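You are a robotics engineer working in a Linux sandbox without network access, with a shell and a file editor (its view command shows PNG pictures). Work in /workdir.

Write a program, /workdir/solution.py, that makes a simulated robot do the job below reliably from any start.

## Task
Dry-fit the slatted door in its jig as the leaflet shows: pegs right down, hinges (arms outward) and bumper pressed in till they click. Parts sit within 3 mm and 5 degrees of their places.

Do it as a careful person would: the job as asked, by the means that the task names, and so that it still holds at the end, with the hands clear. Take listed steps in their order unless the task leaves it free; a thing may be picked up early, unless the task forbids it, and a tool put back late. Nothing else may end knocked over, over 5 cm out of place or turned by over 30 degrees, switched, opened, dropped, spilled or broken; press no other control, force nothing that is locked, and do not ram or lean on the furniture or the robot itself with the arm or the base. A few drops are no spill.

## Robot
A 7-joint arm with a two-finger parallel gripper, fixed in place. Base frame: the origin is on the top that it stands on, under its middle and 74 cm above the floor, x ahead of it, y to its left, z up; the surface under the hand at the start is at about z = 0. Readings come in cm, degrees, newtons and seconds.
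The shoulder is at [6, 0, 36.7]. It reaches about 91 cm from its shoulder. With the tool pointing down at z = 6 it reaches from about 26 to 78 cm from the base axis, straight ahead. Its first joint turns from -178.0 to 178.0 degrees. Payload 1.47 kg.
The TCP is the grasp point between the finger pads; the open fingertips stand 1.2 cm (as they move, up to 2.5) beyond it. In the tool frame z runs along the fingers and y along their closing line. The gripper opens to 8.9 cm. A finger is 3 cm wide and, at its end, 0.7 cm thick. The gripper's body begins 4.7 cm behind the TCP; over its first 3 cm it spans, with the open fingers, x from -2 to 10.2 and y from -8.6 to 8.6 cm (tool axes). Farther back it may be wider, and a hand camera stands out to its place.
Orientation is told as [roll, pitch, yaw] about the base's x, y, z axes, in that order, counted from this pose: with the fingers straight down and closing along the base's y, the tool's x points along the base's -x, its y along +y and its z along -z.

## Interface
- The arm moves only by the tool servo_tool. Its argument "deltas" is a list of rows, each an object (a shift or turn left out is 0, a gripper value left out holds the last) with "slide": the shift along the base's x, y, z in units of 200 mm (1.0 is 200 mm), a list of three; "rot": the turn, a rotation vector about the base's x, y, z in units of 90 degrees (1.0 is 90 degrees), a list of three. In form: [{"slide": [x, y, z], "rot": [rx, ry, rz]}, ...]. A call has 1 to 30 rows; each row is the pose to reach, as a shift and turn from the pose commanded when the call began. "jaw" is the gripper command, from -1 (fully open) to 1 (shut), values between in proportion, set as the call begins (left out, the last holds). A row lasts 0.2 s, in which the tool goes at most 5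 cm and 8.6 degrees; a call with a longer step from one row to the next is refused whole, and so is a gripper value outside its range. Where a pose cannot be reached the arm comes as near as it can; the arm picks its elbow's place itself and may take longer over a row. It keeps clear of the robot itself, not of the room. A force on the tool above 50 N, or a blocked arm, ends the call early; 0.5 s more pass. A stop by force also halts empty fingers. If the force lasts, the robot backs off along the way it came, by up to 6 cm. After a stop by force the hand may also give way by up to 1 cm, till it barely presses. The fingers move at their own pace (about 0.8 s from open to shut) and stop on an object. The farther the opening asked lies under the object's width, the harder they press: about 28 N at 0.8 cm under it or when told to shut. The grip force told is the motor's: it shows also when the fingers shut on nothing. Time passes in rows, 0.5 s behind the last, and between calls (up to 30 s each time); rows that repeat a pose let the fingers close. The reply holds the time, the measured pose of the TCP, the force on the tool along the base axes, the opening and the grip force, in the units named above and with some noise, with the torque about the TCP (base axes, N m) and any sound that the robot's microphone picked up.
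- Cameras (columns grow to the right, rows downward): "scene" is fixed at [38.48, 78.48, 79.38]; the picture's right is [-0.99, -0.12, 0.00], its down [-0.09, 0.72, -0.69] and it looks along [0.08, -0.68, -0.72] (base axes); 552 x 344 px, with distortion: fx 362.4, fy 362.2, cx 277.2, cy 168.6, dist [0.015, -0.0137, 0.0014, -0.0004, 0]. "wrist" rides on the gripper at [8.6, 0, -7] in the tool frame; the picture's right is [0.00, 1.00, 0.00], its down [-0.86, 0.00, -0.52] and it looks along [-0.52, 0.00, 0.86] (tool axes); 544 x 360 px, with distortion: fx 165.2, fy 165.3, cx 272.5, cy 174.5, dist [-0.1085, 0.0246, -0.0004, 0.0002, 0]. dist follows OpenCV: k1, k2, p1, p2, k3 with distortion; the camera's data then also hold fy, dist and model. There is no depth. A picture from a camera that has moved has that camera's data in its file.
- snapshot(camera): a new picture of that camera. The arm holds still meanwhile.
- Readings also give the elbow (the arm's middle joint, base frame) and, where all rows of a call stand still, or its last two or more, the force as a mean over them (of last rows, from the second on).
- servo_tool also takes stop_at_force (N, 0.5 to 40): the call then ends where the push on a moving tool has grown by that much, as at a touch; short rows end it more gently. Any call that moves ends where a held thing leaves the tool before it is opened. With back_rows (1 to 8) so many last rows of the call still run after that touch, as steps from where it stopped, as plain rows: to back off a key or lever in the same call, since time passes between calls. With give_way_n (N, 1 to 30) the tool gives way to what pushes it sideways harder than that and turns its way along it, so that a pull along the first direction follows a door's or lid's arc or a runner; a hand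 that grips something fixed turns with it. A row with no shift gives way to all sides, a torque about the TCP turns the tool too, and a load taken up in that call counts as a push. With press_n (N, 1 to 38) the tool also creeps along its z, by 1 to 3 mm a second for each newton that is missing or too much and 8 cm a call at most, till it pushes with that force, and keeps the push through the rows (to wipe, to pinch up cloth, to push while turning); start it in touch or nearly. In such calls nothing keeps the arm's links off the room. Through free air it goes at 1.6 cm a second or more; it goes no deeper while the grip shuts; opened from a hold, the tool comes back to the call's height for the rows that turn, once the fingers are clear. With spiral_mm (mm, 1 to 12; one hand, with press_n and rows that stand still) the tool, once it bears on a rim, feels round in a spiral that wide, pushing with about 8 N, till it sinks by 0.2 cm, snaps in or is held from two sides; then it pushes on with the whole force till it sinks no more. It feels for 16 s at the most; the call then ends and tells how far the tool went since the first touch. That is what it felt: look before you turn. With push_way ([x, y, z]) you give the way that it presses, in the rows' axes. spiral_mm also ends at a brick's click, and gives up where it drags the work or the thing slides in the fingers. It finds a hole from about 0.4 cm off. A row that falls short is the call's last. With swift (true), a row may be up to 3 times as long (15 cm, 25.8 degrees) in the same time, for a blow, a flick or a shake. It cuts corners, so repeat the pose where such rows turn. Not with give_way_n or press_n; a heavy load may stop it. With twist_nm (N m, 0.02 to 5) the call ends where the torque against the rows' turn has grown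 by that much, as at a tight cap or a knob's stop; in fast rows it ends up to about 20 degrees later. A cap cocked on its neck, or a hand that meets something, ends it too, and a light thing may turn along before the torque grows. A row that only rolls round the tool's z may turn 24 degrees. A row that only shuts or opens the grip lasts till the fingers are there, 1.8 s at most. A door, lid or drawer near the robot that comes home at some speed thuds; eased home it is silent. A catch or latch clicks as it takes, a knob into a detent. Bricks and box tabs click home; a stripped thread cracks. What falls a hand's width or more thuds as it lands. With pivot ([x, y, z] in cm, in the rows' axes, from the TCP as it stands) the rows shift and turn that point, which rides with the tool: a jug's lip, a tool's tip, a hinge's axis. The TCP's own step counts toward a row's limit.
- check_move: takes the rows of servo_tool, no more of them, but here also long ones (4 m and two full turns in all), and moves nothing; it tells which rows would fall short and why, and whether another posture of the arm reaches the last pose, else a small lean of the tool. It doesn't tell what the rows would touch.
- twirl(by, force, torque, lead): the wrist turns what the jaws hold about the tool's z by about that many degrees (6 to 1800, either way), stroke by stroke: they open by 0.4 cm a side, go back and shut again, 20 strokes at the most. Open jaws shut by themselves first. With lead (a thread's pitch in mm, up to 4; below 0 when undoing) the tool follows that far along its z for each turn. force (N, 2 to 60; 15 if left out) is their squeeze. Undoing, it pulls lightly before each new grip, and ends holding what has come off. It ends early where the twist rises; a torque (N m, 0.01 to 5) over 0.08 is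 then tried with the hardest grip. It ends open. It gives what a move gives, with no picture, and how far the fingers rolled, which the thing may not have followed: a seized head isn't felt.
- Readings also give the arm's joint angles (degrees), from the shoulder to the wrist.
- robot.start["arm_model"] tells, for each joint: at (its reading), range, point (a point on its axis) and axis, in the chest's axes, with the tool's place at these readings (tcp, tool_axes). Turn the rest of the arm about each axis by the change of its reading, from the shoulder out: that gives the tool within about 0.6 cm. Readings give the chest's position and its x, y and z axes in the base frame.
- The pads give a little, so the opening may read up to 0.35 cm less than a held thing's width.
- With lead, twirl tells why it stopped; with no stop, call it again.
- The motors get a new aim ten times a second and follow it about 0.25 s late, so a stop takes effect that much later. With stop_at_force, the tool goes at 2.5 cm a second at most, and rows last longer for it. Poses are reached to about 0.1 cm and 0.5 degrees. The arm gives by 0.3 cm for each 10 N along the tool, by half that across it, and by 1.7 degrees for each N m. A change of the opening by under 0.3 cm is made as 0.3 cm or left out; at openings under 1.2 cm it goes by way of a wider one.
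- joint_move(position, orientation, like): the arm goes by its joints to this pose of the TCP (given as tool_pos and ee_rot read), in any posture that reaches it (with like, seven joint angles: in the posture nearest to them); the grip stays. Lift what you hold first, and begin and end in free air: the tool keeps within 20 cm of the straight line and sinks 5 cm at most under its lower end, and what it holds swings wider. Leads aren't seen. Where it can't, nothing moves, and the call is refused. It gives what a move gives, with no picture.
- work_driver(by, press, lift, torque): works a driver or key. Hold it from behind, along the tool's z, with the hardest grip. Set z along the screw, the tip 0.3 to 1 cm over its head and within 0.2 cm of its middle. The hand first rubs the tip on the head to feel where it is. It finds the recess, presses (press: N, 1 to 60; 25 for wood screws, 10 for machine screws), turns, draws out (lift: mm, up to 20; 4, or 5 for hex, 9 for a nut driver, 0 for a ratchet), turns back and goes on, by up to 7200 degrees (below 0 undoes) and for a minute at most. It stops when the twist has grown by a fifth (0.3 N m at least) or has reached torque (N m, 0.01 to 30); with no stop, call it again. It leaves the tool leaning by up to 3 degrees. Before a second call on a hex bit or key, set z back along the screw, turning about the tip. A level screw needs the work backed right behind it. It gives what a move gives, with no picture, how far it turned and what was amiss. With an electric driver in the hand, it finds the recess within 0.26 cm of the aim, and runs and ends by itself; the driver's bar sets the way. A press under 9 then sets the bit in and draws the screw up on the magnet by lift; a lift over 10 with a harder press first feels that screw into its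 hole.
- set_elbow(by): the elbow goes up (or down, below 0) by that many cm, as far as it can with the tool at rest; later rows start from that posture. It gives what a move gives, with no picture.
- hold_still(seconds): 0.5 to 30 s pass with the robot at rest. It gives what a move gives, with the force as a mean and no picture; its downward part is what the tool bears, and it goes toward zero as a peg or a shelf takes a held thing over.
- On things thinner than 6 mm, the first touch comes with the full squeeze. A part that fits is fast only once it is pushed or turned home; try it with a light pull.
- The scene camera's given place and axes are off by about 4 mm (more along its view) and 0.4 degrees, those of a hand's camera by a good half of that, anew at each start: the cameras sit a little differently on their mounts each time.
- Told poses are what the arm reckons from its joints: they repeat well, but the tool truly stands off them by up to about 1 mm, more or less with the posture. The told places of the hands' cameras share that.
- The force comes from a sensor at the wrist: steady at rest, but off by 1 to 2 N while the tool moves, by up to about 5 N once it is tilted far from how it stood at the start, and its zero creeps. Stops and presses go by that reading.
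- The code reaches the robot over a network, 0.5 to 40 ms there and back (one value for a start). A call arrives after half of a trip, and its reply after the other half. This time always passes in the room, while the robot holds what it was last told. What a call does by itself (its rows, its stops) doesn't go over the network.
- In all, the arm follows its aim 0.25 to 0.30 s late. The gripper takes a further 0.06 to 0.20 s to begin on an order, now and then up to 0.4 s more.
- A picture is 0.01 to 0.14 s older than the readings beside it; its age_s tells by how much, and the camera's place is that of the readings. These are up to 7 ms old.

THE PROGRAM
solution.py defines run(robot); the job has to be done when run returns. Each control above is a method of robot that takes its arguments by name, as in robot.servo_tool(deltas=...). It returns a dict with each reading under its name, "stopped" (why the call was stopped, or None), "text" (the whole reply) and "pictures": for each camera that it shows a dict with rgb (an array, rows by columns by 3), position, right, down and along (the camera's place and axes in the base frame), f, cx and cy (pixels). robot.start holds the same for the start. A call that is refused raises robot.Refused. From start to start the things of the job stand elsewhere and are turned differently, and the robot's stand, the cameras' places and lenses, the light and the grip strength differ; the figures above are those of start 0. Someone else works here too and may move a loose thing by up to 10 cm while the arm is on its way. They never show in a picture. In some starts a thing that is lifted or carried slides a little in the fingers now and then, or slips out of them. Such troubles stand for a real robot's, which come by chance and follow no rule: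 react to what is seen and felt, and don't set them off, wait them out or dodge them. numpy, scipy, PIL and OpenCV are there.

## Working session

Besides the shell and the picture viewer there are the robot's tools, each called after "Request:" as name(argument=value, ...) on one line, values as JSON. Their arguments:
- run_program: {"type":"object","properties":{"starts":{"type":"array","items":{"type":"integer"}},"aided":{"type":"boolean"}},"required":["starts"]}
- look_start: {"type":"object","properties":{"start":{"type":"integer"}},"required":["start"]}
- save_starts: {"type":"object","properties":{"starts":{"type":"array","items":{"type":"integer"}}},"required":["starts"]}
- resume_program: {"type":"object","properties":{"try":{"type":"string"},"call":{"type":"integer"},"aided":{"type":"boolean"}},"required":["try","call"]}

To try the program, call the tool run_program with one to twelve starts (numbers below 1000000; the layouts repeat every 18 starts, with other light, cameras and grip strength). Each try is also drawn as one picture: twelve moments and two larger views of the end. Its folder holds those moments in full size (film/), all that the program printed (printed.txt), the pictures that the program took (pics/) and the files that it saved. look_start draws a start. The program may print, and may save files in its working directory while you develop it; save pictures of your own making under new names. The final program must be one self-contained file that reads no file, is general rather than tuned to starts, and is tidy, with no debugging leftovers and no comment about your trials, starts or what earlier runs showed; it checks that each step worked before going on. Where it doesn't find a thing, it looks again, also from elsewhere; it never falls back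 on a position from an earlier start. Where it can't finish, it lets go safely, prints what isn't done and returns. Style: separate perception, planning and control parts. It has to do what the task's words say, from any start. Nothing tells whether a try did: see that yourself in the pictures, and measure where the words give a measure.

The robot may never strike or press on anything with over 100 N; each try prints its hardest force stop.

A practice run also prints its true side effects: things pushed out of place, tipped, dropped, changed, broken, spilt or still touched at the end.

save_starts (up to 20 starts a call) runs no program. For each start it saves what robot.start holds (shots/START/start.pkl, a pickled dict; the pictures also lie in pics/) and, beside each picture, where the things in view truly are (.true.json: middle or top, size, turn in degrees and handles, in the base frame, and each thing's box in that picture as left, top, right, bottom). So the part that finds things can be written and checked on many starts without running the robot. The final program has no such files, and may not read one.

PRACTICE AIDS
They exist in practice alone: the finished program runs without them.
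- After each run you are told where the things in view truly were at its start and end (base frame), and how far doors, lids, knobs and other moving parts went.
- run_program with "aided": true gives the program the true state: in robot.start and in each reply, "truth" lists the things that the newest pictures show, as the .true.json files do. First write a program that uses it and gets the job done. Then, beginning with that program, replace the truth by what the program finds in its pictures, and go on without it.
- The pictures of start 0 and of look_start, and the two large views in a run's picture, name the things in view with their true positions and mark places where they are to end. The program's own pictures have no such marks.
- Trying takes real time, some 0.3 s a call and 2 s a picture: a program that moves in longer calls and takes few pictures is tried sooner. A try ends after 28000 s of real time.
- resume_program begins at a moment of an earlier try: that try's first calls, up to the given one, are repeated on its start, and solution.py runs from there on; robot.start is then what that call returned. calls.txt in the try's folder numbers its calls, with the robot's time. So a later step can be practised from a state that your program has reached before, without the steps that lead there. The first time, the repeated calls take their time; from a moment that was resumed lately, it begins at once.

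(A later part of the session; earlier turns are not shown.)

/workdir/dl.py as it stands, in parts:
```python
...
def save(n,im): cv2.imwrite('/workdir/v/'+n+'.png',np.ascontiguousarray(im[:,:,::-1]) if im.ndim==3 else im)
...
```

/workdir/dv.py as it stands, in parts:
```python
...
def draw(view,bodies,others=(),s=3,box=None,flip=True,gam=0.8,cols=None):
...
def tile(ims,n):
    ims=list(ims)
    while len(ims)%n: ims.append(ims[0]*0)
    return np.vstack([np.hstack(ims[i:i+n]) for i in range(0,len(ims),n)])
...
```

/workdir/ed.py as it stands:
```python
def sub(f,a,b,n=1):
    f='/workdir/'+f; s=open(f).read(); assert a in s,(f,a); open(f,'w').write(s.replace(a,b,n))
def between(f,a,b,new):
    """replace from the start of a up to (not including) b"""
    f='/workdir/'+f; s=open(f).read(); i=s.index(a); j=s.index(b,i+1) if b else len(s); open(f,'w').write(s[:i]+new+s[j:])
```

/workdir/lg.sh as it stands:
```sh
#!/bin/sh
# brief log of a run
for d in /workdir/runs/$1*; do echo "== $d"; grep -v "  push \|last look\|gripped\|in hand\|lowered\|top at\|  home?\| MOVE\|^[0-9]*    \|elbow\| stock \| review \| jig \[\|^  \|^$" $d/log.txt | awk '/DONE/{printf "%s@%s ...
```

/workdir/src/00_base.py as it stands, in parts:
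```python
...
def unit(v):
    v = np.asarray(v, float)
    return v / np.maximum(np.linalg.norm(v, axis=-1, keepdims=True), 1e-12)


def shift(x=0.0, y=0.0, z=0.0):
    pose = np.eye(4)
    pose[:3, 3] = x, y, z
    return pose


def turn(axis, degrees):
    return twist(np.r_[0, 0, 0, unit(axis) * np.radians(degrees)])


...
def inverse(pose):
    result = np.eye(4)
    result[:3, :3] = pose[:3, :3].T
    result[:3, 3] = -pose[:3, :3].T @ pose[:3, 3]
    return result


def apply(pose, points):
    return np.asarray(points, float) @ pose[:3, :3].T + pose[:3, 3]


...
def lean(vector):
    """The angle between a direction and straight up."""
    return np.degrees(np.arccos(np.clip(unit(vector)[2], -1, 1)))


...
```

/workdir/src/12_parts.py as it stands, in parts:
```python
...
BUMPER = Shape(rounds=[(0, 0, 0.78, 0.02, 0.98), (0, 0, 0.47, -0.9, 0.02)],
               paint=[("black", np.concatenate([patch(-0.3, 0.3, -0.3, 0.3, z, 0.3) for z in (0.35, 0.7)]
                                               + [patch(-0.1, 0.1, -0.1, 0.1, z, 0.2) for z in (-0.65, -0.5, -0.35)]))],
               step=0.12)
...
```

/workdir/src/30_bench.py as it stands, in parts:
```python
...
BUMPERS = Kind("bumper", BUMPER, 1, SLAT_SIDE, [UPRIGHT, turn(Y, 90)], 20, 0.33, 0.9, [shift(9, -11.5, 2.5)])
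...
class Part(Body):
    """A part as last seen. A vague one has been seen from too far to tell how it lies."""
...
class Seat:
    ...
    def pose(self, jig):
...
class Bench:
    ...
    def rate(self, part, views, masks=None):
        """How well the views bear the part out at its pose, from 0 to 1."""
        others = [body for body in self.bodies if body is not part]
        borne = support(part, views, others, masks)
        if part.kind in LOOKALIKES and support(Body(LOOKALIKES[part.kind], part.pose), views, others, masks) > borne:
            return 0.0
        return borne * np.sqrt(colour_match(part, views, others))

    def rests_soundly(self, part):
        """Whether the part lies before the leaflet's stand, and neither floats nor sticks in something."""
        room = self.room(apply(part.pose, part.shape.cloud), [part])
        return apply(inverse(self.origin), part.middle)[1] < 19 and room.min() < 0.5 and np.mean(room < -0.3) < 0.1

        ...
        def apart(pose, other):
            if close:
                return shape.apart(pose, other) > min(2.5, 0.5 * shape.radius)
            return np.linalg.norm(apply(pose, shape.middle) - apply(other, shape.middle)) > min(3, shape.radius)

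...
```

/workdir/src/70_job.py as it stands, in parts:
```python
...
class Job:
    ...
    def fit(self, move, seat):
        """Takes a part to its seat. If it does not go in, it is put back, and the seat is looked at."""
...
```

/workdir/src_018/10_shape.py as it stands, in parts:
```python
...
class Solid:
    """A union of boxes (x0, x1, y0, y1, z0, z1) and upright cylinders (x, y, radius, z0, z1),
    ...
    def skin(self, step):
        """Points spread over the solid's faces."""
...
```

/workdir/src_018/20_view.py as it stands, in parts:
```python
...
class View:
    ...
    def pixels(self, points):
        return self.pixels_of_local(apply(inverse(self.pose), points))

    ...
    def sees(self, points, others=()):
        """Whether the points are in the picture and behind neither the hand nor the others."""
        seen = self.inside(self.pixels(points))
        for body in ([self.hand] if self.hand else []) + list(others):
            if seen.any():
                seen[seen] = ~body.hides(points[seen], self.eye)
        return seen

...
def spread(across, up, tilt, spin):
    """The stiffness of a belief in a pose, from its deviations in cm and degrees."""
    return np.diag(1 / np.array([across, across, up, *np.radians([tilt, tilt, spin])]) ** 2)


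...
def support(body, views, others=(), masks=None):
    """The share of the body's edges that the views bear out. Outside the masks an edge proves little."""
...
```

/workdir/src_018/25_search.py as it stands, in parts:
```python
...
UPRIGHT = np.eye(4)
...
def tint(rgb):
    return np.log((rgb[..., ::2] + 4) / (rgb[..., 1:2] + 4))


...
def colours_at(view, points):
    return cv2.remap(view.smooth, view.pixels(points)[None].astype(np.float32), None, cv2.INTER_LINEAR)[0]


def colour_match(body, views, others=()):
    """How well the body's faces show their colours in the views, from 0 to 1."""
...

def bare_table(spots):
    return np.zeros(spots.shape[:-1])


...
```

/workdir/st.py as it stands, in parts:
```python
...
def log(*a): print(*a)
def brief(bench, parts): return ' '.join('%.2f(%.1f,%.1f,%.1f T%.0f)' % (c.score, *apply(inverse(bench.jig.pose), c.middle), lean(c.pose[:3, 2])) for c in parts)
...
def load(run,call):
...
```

Request:
run_program(starts=[23,31])

```text
start 23: the program ran to its end; ended at 1742 s after 885 calls; force stops 12, the hardest at 56 N; side effects: none; picture: runs/025_start23/film.png
truly, at the start (base frame, cm): door jig middle [30.0, -24.0, 1.4], turned 90.0 degrees; hinge stile middle [27.9, -52.4, 2.1], turned 89.0 degrees; bumper stile middle [28.0, -44.4, 2.1], turned 89.0 degrees; half-lap rail middle [25.7, -60.2, 2.1], turned 179.0 degrees; half-lap rail middle [26.7, -68.1, 2.1], turned -10.0 degrees; walnut slat middle [22.8, -4.0, 1.8], turned 180.0 degrees; walnut slat middle [22.8, 1.0, 1.8], turned 180.0 degrees; walnut slat middle [22.8, 6.0, 1.8], turned 180.0 degrees; walnut slat middle [22.8, 11.0, 1.8], turned 180.0 degrees; walnut slat middle [22.8, 16.0, 1.8], turned 180.0 degrees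; corner peg middle [34.5, -4.0, 3.0], turned 90.0 degrees; corner peg middle [34.5, 0.0, 3.0], turned 90.0 degrees; corner peg middle [34.5, 4.0, 3.0], turned 90.0 degrees; corner peg middle [34.5, 8.0, 3.0], turned 90.0 degrees; press-in hinge middle [48.4, -4.9, 2.2], turned 0.0 degrees; press-in hinge middle [41.5, 7.7, 4.5], turned 90.0 degrees
truly, at the end (base frame, cm): door jig middle [30.0, -24.0, 1.4], turned 90.0 degrees; hinge stile middle [30.0, -33.5, 3.0], turned 90.0 degrees; bumper stile middle [30.0, -14.5, 3.0], turned 90.0 degrees; half-lap rail middle [16.2, -24.0, 3.0], turned 90.0 degrees; half-lap rail middle [43.7, -24.0, 3.0], turned -90.0 degrees; walnut slat middle [38.3, -24.0, 3.3], turned -90.0 degrees; walnut slat middle [34.1, -24.0, 3.3], turned -90.0 degrees; walnut slat middle [29.9, -24.0, 3.3], turned -90.0 degrees; walnut slat middle [25.8, -24.0, 3.3], turned -90.0 degrees; walnut slat middle [21.6, -24.0, 3.3], turned 90.0 degrees; corner peg middle [16.2, -14.5, 3.9], turned 88.0 degrees; corner peg middle [43.7, -33.5, 3.9], turned 90.0 degrees; corner peg middle [43.7, -14.5, 3.9], turned 90.0 degrees; press-in hinge middle [37.8, -34.0, 5.9], turned 90.0 degrees; press-in hinge middle [22.2, -34.0, 5.9], turned 90.0 degrees; push-in bumper middle [29.5, -13.9, 4.5], turned 102.0 degrees
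Stopped, since a bumper could not be fitted. Not done: bumper.
calls 885 real 3103 cpu 184 setbacks 1

start 31: the program ran to its end; ended at 1378 s after 655 calls; force stops 0; side effects: none; picture: runs/025_start31/film.png
truly, at the start (base frame, cm): door jig middle [40.0, 26.0, 1.4], turned 90.0 degrees; hinge stile middle [40.2, -2.8, 2.1], turned 93.0 degrees; bumper stile middle [39.8, 5.2, 2.1], turned 93.0 degrees; half-lap rail middle [33.6, -10.2, 2.1], turned -177.0 degrees; half-lap rail middle [33.5, -20.8, 2.1], turned -159.0 degrees; walnut slat middle [32.8, 46.0, 1.8], turned -180.0 degrees; walnut slat middle [32.8, 51.0, 1.8], turned -180.0 degrees; walnut slat middle [32.8, 56.0, 1.8], turned -180.0 degrees; walnut slat middle [32.8, 61.0, 1.8], turned -180.0 degrees; walnut slat middle [32.8, 66.0, 1.8], turned -180.0 degrees; corner peg middle [44.5, 46.0, 3.0], turned 90.0 degrees; corner peg middle [44.5, 50.0, 3.0], turned 90.0 degrees; corner peg middle [44.5, 54.0, 3.0], turned 90.0 degrees; corner peg middle [44.5, 58.0, 3.0], turned 90.0 degrees; press-in hinge middle [51.5, 48.7, 4.5], turned 90.0 degrees; press-in hinge middle [51.5, 57.7, 4.5], turned 90.0 degrees
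truly, at the end (base frame, cm): door jig middle [40.0, 26.0, 1.4], turned 90.0 degrees; hinge stile middle [39.9, 16.5, 3.0], turned 90.0 degrees; bumper stile middle [40.0, 35.5, 3.0], turned 90.0 degrees; half-lap rail middle [26.2, 26.0, 3.0], turned 90.0 degrees; half-lap rail middle [53.8, 25.9, 3.0], turned -90.0 degrees; walnut slat middle [48.3, 25.9, 3.3], turned -90.0 degrees; walnut slat middle [44.1, 25.9, 3.3], turned 90.0 degrees; walnut slat middle [40.0, 26.0, 3.3], turned -90.0 degrees; walnut slat middle [35.8, 26.0, 3.3], turned 90.0 degrees; walnut slat middle [31.7, 25.9, 3.3], turned 90.0 degrees; corner peg middle [26.2, 16.5, 3.9], turned 105.0 degrees; corner peg middle [26.2, 35.6, 3.9], turned 90.0 degrees; corner peg middle [53.7, 16.4, 3.9], turned 105.0 degrees; corner peg middle [53.8, 35.5, 3.9], turned 165.0 degrees; press-in hinge middle [32.1, 16.0, 5.9], turned 92.0 degrees; press-in hinge middle [47.7, 16.0, 5.9], turned 90.0 degrees
Done: the door is dry-fitted.
calls 655 real 2703 cpu 70 setbacks 4
```

```bash
cd /workdir; ./lg.sh 025
```

```text
== /workdir/runs/025_start23
0@47 1@61 2@77 (sp 0.03) 3@92 (sp -0.03) 4@122 (sp -0.10) 5@151 6@185 7@207 8@225 9@240 10@254 11@268 12@283 13@312 [332 insp hinge 0.50(19.1,-18.3,2.2 T76)] 
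332 TURN hinge 2.05 [18.40 -15.81 4.48 | -176.3 -20.5 -78.1] [-29.41 10.27 7.30 | -180.0 55.0 -29.9]
334 travel trouble True None [-61.  22.  43. 158.  -2.  -9. -34.] [  -4.   15.    0.  147.   94.    9. -109.]
[362 insp hinge 0.05(-29.3,12.0,3.3 T95)] [381 insp hinge 0.20(48.9,-23.1,1.6 T90)] [394 insp hinge 0.18(-14.6,15.4,3.9 T110)] [403 insp hinge  ] [418 insp hinge 0.49(-43.9,11.3,2.6 T88)] 
418 TURN hinge 1.46 [-45.36 11.32 4.04 | -179.7 -2.2 178.0] [-32.06 11.85 4.18 | 180.0 -3.0 148.3]
[441 insp hinge 0.47(-31.0,11.3,2.7 T88)] 
441 TURN hinge 2.18 [-33.25 12.72 4.60 | 179.8 23.4 147.3] [-29.21 10.15 6.89 | 179.9 -65.0 150.2]
[467 insp hinge 0.53(-30.5,11.0,4.2 T2)] 14@496 [517 insp bumper 0.17(50.7,-22.4,0.5 T20)] [523 insp bumper 0.38(39.9,-16.0,2.0 T83)] 
523 TURN bumper 2.65 [39.90 -16.09 4.34 | -180.0 -8.0 -84.9] [-30.67 10.99 4.27 | 180.0 -15.0 148.3]
[546 insp bumper 0.35(-30.7,11.0,1.8 T111)] 
546 TURN bumper 2.80 [-31.49 11.65 4.09 | 180.0 -8.7 140.6] [-30.77 10.98 4.40 | -180.0 -30.0 -76.7]
[569 insp bumper 0.29(-31.3,11.0,1.8 T5)] [590 insp bumper 0.14(50.9,-22.6,0.8 T2)] [599 insp bumper 0.31(28.3,17.4,0.7 T99)] 
622 TURN bumper 1.77 [-31.43 10.53 3.89 | -178.3 0.0 -152.5] [-30.79 11.07 4.17 | 180.0 -0.0 58.3]
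625 SETBACK the bumper is not as it was seen
633 TURN bumper 1.49 [-31.28 10.75 4.20 | -172.9 0.0 -154.5] [-30.79 11.07 4.17 | 180.0 -0.0 58.3]
656 TURN bumper 1.23 [-30.58 10.88 4.27 | -175.9 -0.0 57.8] [-30.79 11.07 4.17 | 180.0 -0.0 58.3]
688   slid? 0.07 0.29 [-0.02 -0.01 0.04 | 0.0 12.0 0.0]
(sp 0.10) 
== /workdir/runs/025_start31
0@44 1@58 
65 SETBACK the rail slipped out
[73 insp rail 0.89(-36.9,4.6,2.2 T0)] (sp -0.02) 2@89 3@112 (sp -0.14) 4@134 5@163 
172 SETBACK the peg slipped out
[183 insp peg 0.16(-9.4,-13.7,3.8 T0)] (sp 1.84) 
200   slid? 0.43 0.51 [0.00 0.00 0.39 | 0.0 -12.0 -0.0]
(sp 1.79) 
206   slid? 0.26 0.56 [0.02 0.00 0.40 | 0.0 -12.1 0.0]
(sp 1.17) [228 insp peg 0.61(-10.8,-13.3,4.4 T96)] 
228 SETBACK the peg is not as it was seen
[234 insp peg 0.58(-16.5,-16.8,0.5 T90)] 
234 TURN peg 4.15 [-16.48 -18.39 3.19 | 179.8 30.5 -88.0] [-42.72 -8.40 4.71 | 179.7 -60.1 -149.6]
[261 insp peg 0.70(-44.9,-9.8,2.9 T0)] (sp 1.64) 
277   slid? 0.40 0.51 [0.18 -0.00 0.00 | -0.0 -6.0 0.0]
(sp 0.65) 6@292 [324 insp peg 0.29(-12.7,-11.4,4.3 T3)] 
332 SETBACK the peg is not as it was seen
[341 insp peg 0.45(-11.2,-11.6,4.4 T89)] 
341 TURN peg 2.05 [-13.07 -11.67 6.32 | 179.9 29.2 -179.4] [-43.35 -8.77 5.08 | 179.7 -60.1 -149.6]
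[368 insp peg 0.67(-45.1,-9.9,2.9 T0)] 7@393 8@410 (sp 0.05) 9@426 (sp -0.04) 10@448 (sp 0.10) 11@471 12@493 
502   slid? 0.39 0.60 [0.04 0.02 0.36 | -0.0 -0.1 0.0]
(sp 0.48) 
507   slid? 0.59 0.61 [-0.05 0.00 0.34 | -0.0 0.3 0.0]
(sp 0.42) 
512   slid? 0.48 0.65 [0.29 -0.09 0.02 | -0.0 -6.3 -0.1]
(sp 0.27) 13@527 14@562 [569 insp bumper 0.51(37.0,-15.4,1.9 T90)] 
569 TURN bumper 5.17 [36.38 -16.64 3.81 | -134.5 -34.5 -60.3] [-31.00 -9.18 4.48 | 179.9 -44.8 -51.6]
[597 insp bumper 0.53(-31.4,-9.4,2.1 T88)] 
597 TURN bumper 3.08 [-30.06 -11.12 4.09 | -179.8 -61.9 128.0] [-45.04 -7.85 4.59 | -179.8 25.9 90.2]
[623 insp bumper 0.64(-45.0,-9.7,2.2 T2)] 15@647 
654 door 1.85 1.81 1.53 2.16 2.28 1.72 1.58 1.90 1.24 1.59 1.25 1.77 1.56 1.57 1.54 1.53
```

```bash
cd /workdir && awk '($1>=333 && $1<=362)' runs/025_start23/log.txt | cut -c1-150; awk '$1>=347 && $1<=358' runs/025_start23/trace.txt | cut -c1-210; echo; awk '$1>=523 && $1<=720' runs/025_start23/log.txt | grep -v "stock\|push" | cut -c1-125
```

```text
334 travel trouble True None [-61.  22.  43. 158.  -2.  -9. -34.] [  -4.   15.    0.  147.   94.    9. -109.]
339 last look hinge 0.52 moved 0.04 1.3
342 gripped 1.40 of 1.24 [-0.24  0.13  0.56] off 0.02 0.23
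347 in hand 0.56 [0.07 0.01 0.01 | 0.0 -0.1 -0.0] drift 0.00 0.00 jig 0.00
349   lowered True [0.12 -0.02 0.06 | 0.1 -0.0 0.1] [-0.4  0.2  0.7] [0.08, -0.03, 0.04]
362 inspect hinge 0.05(-29.3,12.0,3.3 T95) 0.04(-27.8,10.8,3.3 T87) 0.04(-28.6,12.2,3.3 T88) 0.03(-28.1,11.5,3.2 T78) 0.03(-27.1,11.5,3.2 T99) 0.03(-2
348 1 {} [19.64 -53.40 7.94 | 180.0 54.9 60.0] [19.63, -53.4, 7.89] [ 0.  -0.1 -0.2] 1.4 [ -60.8   38.    -2.8  120.1 -106.1   44.   -25.4] ['stops so far: 1, the hardest at 54 N']
349 9 {'stop_at_force': 4} [19.64 -53.40 6.90 | 180.0 54.9 60.0] [19.64, -53.43, 7.53] [-0.4  0.2  0.7] 1.4 [ -60.7   38.7   -2.9  119.7 -106.4   44.   -24.9] ['stops so far: 1, the hardest at 54 N', "stopped i
350 1 {'jaw': 0.49662921348314604} [19.64 -53.40 7.53 | 180.0 54.9 60.0] [19.64, -53.43, 7.52] [-0.41  0.    0.46] 2.28 [ -60.7   38.7   -2.9  119.7 -106.4   44.   -24.9] ['stops so far: 1, the hardest at 54 N'
351 4 {} [20.46 -51.99 8.68 | 180.0 54.9 60.0] [20.44, -52.02, 8.66] [-0.7  0.4  0.2] 2.28 [ -59.4   35.8   -2.4  122.5 -104.6   44.9  -25.5] ['stops so far: 1, the hardest at 54 N']
352 1 {} [21.68 -49.86 10.40 | 180.0 54.9 60.0] [21.64, -49.86, 10.43] [-0.8  0.   0.4] 2.28 [ -57.3   31.4   -1.4  126.4 -101.4   46.5  -26.6] ['stops so far: 1, the hardest at 54 N']
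353 1 {'jaw': -1.0} [21.68 -49.86 10.40 | 180.0 54.9 60.0] [21.68, -49.87, 10.4] [-0.27 -0.19  0.45] 8.84 [ -57.3   31.5   -1.3  126.3 -101.4   46.5  -26.7] ['stops so far: 1, the hardest at 54 N']
354 4 {} [21.68 -49.86 24.00 | 180.0 54.9 60.0] [21.71, -49.86, 24.03] [-0.3 -0.1  0.1] 8.84 [-56.9  10.   -2.  132.1 -86.7  45.4 -48.4] ['stops so far: 1, the hardest at 54 N']
356 5 {} [15.54 -60.55 10.31 | 180.0 0.0 59.9] [15.56, -60.51, 10.24] [-0.3 -0.1 -0.1] 8.84 [ -81.1   44.4    0.1   91.2   -0.3   44.7 -140.4] ['stops so far: 1, the hardest at 54 N']
358 30 {} [18.84 -61.97 11.31 | 180.0 0.0 -85.1] [18.83, -61.97, 11.32] [-0.1  0.   0.1] 8.84 [-58.5  50.5 -26.5  83.8  25.9  52.   -7.9] ['stops so far: 1, the hardest at 54 N']

523 inspect bumper 0.38(39.9,-16.0,2.0 T83) 0.29(39.8,-15.8,1.9 T97) 0.28(39.9,-15.8,2.0 T108) 0.22(40.0,-15.3,2.0 T84) 0.21(
523 TURN bumper 2.65 [39.90 -16.09 4.34 | -180.0 -8.0 -84.9] [-30.67 10.99 4.27 | 180.0 -15.0 148.3]
526 last look bumper 0.42 moved 0.07 1.2
529 gripped 1.52 of 1.56 [-0.39 -0.04  0.75] off 0.02 0.34
534 in hand 0.51 [-0.00 0.01 0.00 | -0.0 0.1 0.0] drift 0.00 0.00 jig 0.00
536   lowered True [-0.06 0.04 0.04 | -0.1 0.2 -0.1] [-0.4  0.3  0.6] [0.0, -0.06, 0.02]
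546 inspect bumper 0.35(-30.7,11.0,1.8 T111) 0.30(-31.0,10.9,1.8 T92) 0.25(-30.1,10.6,1.8 T88) 0.25(-30.3,11.1,1.9 T94) 0.23(
546 TURN bumper 2.80 [-31.49 11.65 4.09 | 180.0 -8.7 140.6] [-30.77 10.98 4.40 | -180.0 -30.0 -76.7]
550 last look bumper 0.40 moved 0.10 1.8
553 gripped 1.56 of 1.56 [-0.37 -0.11  0.24] off 0.04 0.26
557 in hand 0.45 [-0.00 -0.01 0.00 | -0.0 0.1 0.0] drift 0.03 0.02 jig 0.66
559   lowered True [-0.00 -0.04 0.07 | 0.0 0.0 -0.0] [-0.6  0.2  1. ] [-0.02, -0.01, -0.01]
569 inspect bumper 0.29(-31.3,11.0,1.8 T5) 0.28(-31.2,10.6,2.0 T91) 0.27(-31.5,11.3,1.8 T83) 0.26(-31.1,10.6,1.6 T96) 0.22(-3
586 elbow [   7.   44.   17.  102.  -20.   38. -144.] [  23.   42.    0.  102.    0.   36. -157.] 54.31 54.82697405717157
590 inspect bumper 0.14(50.9,-22.6,0.8 T2) 0.12(55.4,-22.6,0.7 T2) 0.11(55.4,-21.9,0.6 T97) 0.11(55.7,-21.9,0.6 T96) 0.10(55.
599 inspect bumper 0.31(28.3,17.4,0.7 T99) 0.27(29.4,18.7,0.9 T112) 0.25(29.0,18.7,0.8 T127) 0.17(29.2,18.5,0.9 T5) 0.16(29.2
622 inspect bumper 0.35(-31.4,10.5,1.7 T92) 0.27(-31.1,10.8,1.8 T95) 0.22(-31.1,10.2,1.8 T89) 0.22(-31.5,10.7,2.1 T89) 0.22(-
622 TURN bumper 1.77 [-31.43 10.53 3.89 | -178.3 0.0 -152.5] [-30.79 11.07 4.17 | 180.0 -0.0 58.3]
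625 last look bumper 0.27 moved 0.00 0.0
625 SETBACK the bumper is not as it was seen
633 inspect bumper 0.37(-31.2,10.5,2.0 T97) 0.34(-31.0,10.9,1.7 T32) 0.25(-31.5,11.3,2.0 T85) 0.23(-31.1,10.8,2.0 T95) 0.23(-
633 TURN bumper 1.49 [-31.28 10.75 4.20 | -172.9 0.0 -154.5] [-30.79 11.07 4.17 | 180.0 -0.0 58.3]
637 last look bumper 0.39 moved 0.09 2.3
640 gripped 2.08 of 1.88 [-0.3  -0.27  0.36] off 0.06 0.22
644 in hand 0.41 [0.01 -0.07 0.01 | -0.1 -0.0 -0.0] drift 0.01 0.01 jig 0.49
646   lowered True [-0.00 0.04 0.06 | 0.0 -0.1 0.1] [-0.7 -0.1  0.3] [0.05, -0.07, -0.02]
656 inspect bumper 0.34(-30.7,11.0,2.1 T94) 0.24(-30.5,10.6,1.9 T85) 0.24(-30.5,10.7,1.9 T100) 0.23(-30.6,10.9,1.9 T88) 0.22(
656 TURN bumper 1.23 [-30.58 10.88 4.27 | -175.9 -0.0 57.8] [-30.79 11.07 4.17 | 180.0 -0.0 58.3]
660 last look bumper 0.51 moved 0.08 1.9
663 gripped 2.04 of 1.88 [-0.47 -0.07  0.11] off 0.04 0.33
666 in hand 0.54 [-0.00 -0.07 0.00 | -0.0 0.0 -0.0] drift 0.02 0.02 jig 0.50
669   lowered True [0.05 -0.00 0.08 | -0.2 -0.0 0.2] [-0.5  0.3  0.7] [0.01, -0.04, -0.01]
679 inspect bumper 0.40(-30.4,10.7,1.7 T15) 0.38(-30.8,10.9,2.0 T95) 0.30(-30.7,10.8,2.2 T102) 0.24(-30.7,10.8,2.0 T87) 0.24(
679 MOVE bumper 1.98 [-31.05 10.32 4.37 | -176.7 14.6 -135.5]
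682 last look bumper 0.40 moved 0.10 1.5
685 gripped 2.16 of 1.56 [-0.3   0.13  0.14] off 0.03 0.12
688   slid? 0.07 0.29 [-0.02 -0.01 0.04 | 0.0 12.0 0.0]
688 in hand 0.07 [-0.01 0.01 -0.00 | 0.0 0.0 0.0] drift 0.03 0.03 jig 0.26
690   lowered True [0.03 -0.04 0.61 | -0.0 0.0 0.1] [-0.2 -0.1  0.2] [0.0, -0.02, -0.01]
691   spiral 0.10 [-2.64  0.11  8.08] stopped in row 5: it sank and bears again, or is h
697   top at 0.52 True
717 review [0.42] [-0.06 -0.06 -0.00 | -0.0 -0.0 0.1] 0.11
```

```bash
cd /workdir && grep -n "stops so far" runs/025_start23/trace.txt | head -1 | cut -c1-330;  awk '$1>=300 && $1<=312' runs/025_start23/log.txt | cut -c1-110; grep -n "^34[3-6] \|^35[4-6] \|^33[3-8] " runs/025_start23/calls.txt | cut -c1-150; cat > t54.py <<'EOF'
from st import *
rows=[]
for call in (362,546,569,679):
    b,V,F=load('025_start23',call); p=F[0]
    rows+= [draw(v,[p],b.bodies,s=3 if call==362 else 6,box=(p.middle,50 if call==362 else 25),gam=.6) for v in V]
save('a',tile(rows,3))
EOF
python3 t54.py
```

```text
103:141 5 {'press_n': 10, 'push_way': [0, 0, -1], 'spiral_mm': 2.5} [16.37 -14.62 8.52 | 180.0 10.0 -45.1] [16.54, -14.77, 6.6] [ 0.65 -0.56  5.52] 0.92 [ 20.9  -0.3 -76.9 177.1  -8.7  12.6  -2.2] ['the tool went since the first touch: [0.05, -0.06, -1.87]', 'stops so far: 1, the hardest at 54 N', 'stopped in row 5: the force on
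302   top at 0.23 True
303     push [ 0.01 -0.09 -0.02] [-0.2  0.7  7.6] [-0.03, 0.04, -0.01] []
304     push [-0.01 -0.08 -0.03] [0.5 0.1 9.9] [-0.04, -0.04, -0.01] []
305     push [ 0.01 -0.07 -0.03] [-0.6  0.  14. ] [-0.03, 0.02, -0.01] []
306     push [ 0.   -0.11 -0.05] [-0.3  1.4 20.2] [0.0, 0.0, 0.0] []
307     push [-0.01 -0.08 -0.05] [-0.1  0.7 23.6] [-0.01, -0.01, 0.0] []
308     push [-0.02 -0.05 -0.07] [-1.4  2.1 31. ] [0.02, -0.01, 0.0] []
309     push [-0.05  0.   -0.08] [-1.2  0.8 34.4] [0.04, 0.01, 0.0] []
310     push [-0.01  0.03 -0.18] [-1.1  1.6 37.4] [0.03, 0.09, 0.03] ['snap']
312 DONE 13 hinge 598.2
333:333 665.8 s servo_tool
334:334 667.1 s servo_tool
335:335 668.7 s servo_tool
336:336 672.6 s joint_move
337:337 675.8 s servo_tool
338:338 677.4 s servo_tool
343:343 685.0 s servo_tool
344:344 686.8 s servo_tool
345:345 690.0 s joint_move
346:346 692.5 s servo_tool
354:354 701.4 s servo_tool
355:355 704.0 s joint_move
356:356 705.5 s servo_tool
```

View /workdir/v/a.png

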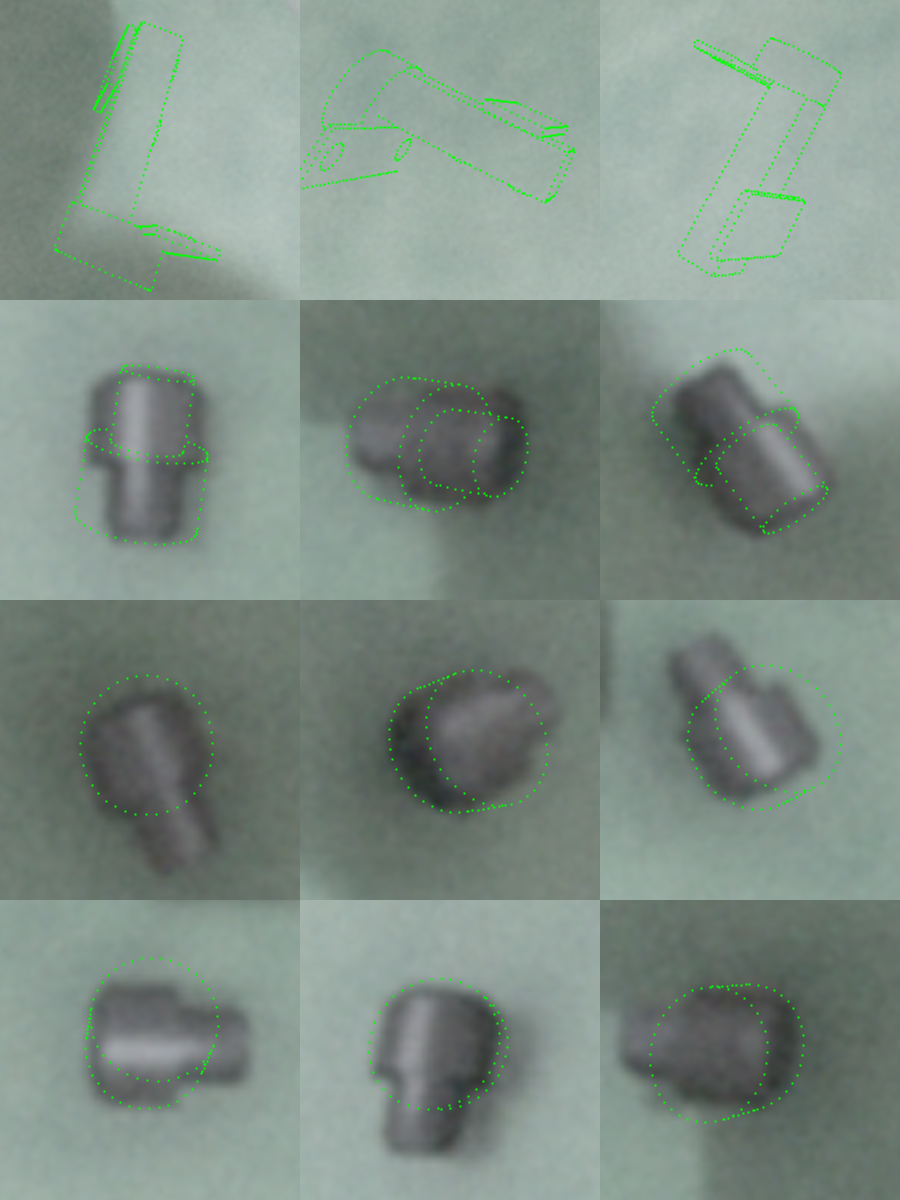

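```bash
cd /workdir && cat > t55.py <<'EOF'
from st import *
rows=[]
for call in (523,546,569,622,633,656,679):
    b,V,F=load('025_start23',call); p=F[0]
    b.parts=[q for q in b.parts if q.kind is not BUMPERS]
    m=apply(inverse(b.jig.pose),p.middle); R=[]
    for yaw in range(0,360,20):
      for dx,dy in ((0,0),(.3,0),(-.3,0),(0,.3),(0,-.3)):
        q=Part(BUMPERS,b.jig.pose@shift(m[0]+dx,m[1]+dy,1.2)@turn(Z,yaw)@BUMPERS.rests[1])
        fit(q,V,spread(1,.5,10,10),(4,3,2),b.bodies); q.score=b.rate(q,V); R.append(q)
    R.sort(key=lambda q:-q.score); q=R[0]
    print(call,'%.2f'%b.rate(p,V),brief(b,R[:2]),'sup %.2f col %.2f'%(support(q,V,b.bodies),colour_match(q,V,b.bodies)))
    if call in(546,569,679): rows+= [draw(v,[q],b.bodies,s=6,box=(q.middle,25),gam=.6) for v in V]
save('a',tile(rows,3))
EOF
python3 t55.py
```

```text
523 0.38 0.39(39.9,-16.0,2.0 T87) 0.38(39.9,-16.0,2.0 T88) sup 0.48 col 0.67
546 0.35 0.39(-30.9,11.1,1.8 T92) 0.39(-30.9,11.2,1.8 T90) sup 0.51 col 0.58
569 0.29 0.36(-31.2,10.5,1.9 T97) 0.31(-31.1,10.5,1.9 T97) sup 0.45 col 0.64
622 0.35 0.35(-31.4,10.5,1.7 T93) 0.33(-31.2,10.4,2.1 T91) sup 0.43 col 0.67
633 0.37 0.37(-31.1,10.5,2.0 T97) 0.37(-31.1,10.5,2.1 T89) sup 0.44 col 0.70
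656 0.34 0.34(-30.7,11.0,2.0 T95) 0.33(-30.7,11.0,2.0 T99) sup 0.47 col 0.52
679 0.40 0.38(-30.8,10.9,2.0 T95) 0.32(-30.8,10.8,2.0 T95) sup 0.51 col 0.57
```

View /workdir/v/a.png

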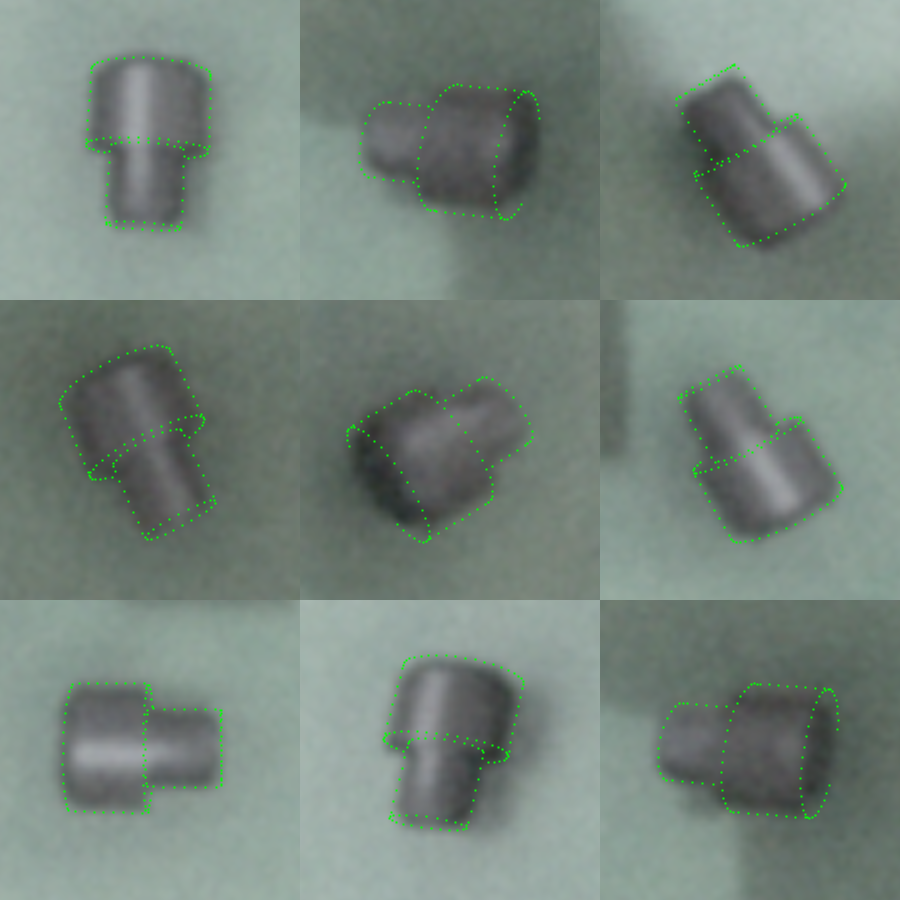

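```bash
cd /workdir && cat > e8.py <<'EOF'
from ed import *
sub('src/25_search.py','def bare_table(','''def stands_out(body, views, others=()):
    """How well colour alone tells the pixels inside a round body's outline from those around it, from 0 to 1."""
    shares, middle = [], apply(body.pose, body.shape.middle)
    for view in views:
        inside, window = np.zeros((2, *view.rgb.shape[:2]), np.uint8)
        for cylinder in body.shape.rounds:
            points = apply(body.pose, Solid(rounds=[cylinder]).skin(0.2))
            points = points[view.sees(points + 0.1 * unit(view.eye - points), others)]
            if len(points):
                hull = cv2.convexHull(np.round(16 * view.pixels(points)).astype(np.int32))
                cv2.fillConvexPoly(inside, hull, 1, shift=4)
        size = 1.3 * body.shape.radius * view.focal[0] / np.linalg.norm(middle - view.eye)
        cv2.circle(window, np.round(view.pixels(middle)).astype(int).tolist(), int(size), 1, -1)
        rgb, labels = view.smooth[window > 0], inside[window > 0].astype(float)
        if 20 < labels.sum() < len(labels) - 20:
            looks = np.c_[np.log(rgb.mean(1) + 8), 3 * tint(rgb)]
            guesses = labels[cKDTree(looks).query(looks, 16)[1][:, 1:]].mean(1)
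            shares.append(1 - np.mean((guesses - labels) ** 2) / labels.var())
    return max(0.0, float(np.mean(shares))) if shares else 0.0


def bare_table(''')
EOF
python3 e8.py; cat > t56.py <<'EOF'
from st import *
def alts(b,p,V):
    R=[]
    for att in [UPRIGHT,turn(X,180)]+[turn(Z,s)@turn(Y,90) for s in range(0,360,20)]:
        q=Part(BUMPERS,shift(*p.middle)@att@shift(*-BUMPER.middle)); fit(q,V,spread(1,.5,10,10),(5,3,2),b.bodies)
        q.score=b.rate(q,V)*b.rests_soundly(q); q.so=stands_out(q,V,b.bodies); R.append(q)
    return R
for run in sys.argv[1:]:
  for f in sorted(glob.glob('runs/%s*/s*_bumper.jpg'%run)):
    call=int(f.split('/')[-1][1:5]); b,V,F=load(run,call)
    if not F: continue
    p=F[0]; b.parts=[q for q in b.parts if q.kind is not BUMPERS]
    R=alts(b,p,V); R.sort(key=lambda q:-q.so*(q.score>0)); q=R[0]
    o=next((r for r in R if BUMPER.apart(r.pose,q.pose)>.7),q)
    print(run[:3],call,'was %.2f/%.2f T%.0f'%(b.rate(p,V),stands_out(p,V,b.bodies),lean(p.pose[:3,2])),'best %.2f/%.2f T%.0f d%.1f'%(q.score,q.so,lean(q.pose[:3,2]),BUMPER.apart(p.pose,q.pose)),'next %.2f/%.2f'%(o.score,o.so),
      'lum %.0f med %.0f'%(np.median([colours_at(v,apply(q.pose,BUMPER.paint[0][1])).mean() for v in V]),np.median([np.median(v.rgb) for v in V])))
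EOF
(python3 t56.py 022_start20 024 025_start31 > o56.txt 2>&1 &) ; python3 t56.py 025_start23; sleep 8; cat o56.txt
```

```text
025 517 was 0.17/0.41 T20 best 0.09/0.45 T83 d1.3 next 0.08/0.38 lum 139 med 157
025 523 was 0.38/0.85 T83 best 0.37/0.86 T84 d0.1 next 0.29/0.72 lum 58 med 120
025 546 was 0.35/0.74 T111 best 0.35/0.87 T96 d2.0 next 0.25/0.77 lum 55 med 110
025 569 was 0.29/0.63 T5 best 0.11/0.64 T88 d1.4 next 0.18/0.58 lum 43 med 112
025 590 was 0.14/0.39 T2 best 0.08/0.42 T92 d1.6 next 0.08/0.40 lum 129 med 138
025 599 was 0.31/0.37 T99 best 0.20/0.45 T85 d1.4 next 0.16/0.42 lum 27 med 71
025 622 was 0.35/0.70 T92 best 0.32/0.73 T95 d0.1 next 0.23/0.61 lum 57 med 113
025 633 was 0.37/0.87 T97 best 0.38/0.87 T97 d0.0 next 0.29/0.77 lum 52 med 111
025 656 was 0.34/0.82 T94 best 0.31/0.82 T92 d0.1 next 0.24/0.79 lum 65 med 116
025 679 was 0.40/0.68 T15 best 0.30/0.82 T98 d1.8 next 0.32/0.72 lum 51 med 110
022 523 was 0.49/0.82 T85 best 0.48/0.83 T87 d0.1 next 0.26/0.67 lum 37 med 109
022 545 was 0.44/0.85 T89 best 0.44/0.85 T91 d0.1 next 0.29/0.71 lum 44 med 94
022 551 was 0.50/0.87 T88 best 0.50/0.88 T88 d0.0 next 0.29/0.74 lum 67 med 101
022 577 was 0.72/0.90 T0 best 0.73/0.91 T2 d0.1 next 0.39/0.78 lum 36 med 99
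022 596 was 0.70/0.82 T0 best 0.71/0.83 T2 d0.0 next 0.45/0.73 lum 36 med 94
024 575 was 0.47/0.83 T92 best 0.48/0.83 T92 d0.0 next 0.29/0.69 lum 28 med 102
024 581 was 0.49/0.78 T85 best 0.48/0.79 T86 d0.0 next 0.32/0.64 lum 37 med 92
024 607 was 0.58/0.88 T0 best 0.58/0.87 T1 d0.1 next 0.39/0.76 lum 28 med 87
025 569 was 0.51/0.85 T90 best 0.49/0.86 T94 d0.1 next 0.33/0.68 lum 48 med 140
025 597 was 0.53/0.90 T88 best 0.51/0.90 T89 d0.0 next 0.33/0.72 lum 53 med 103
025 623 was 0.64/0.90 T0 best 0.63/0.89 T1 d0.1 next 0.40/0.75 lum 68 med 129
```

```bash
cd /workdir && cat > t57.py <<'EOF'
from st import *
b,V,F=load('025_start23',347); A=[draw(V[0],F,b.bodies,s=1,gam=.7)]
b,V,F=load('025_start23',362); A+=[draw(v,F,b.bodies,s=1,gam=.7) for v in V]
save('a',tile(A,2))
EOF
python3 t57.py
```

```text
(no output)
```

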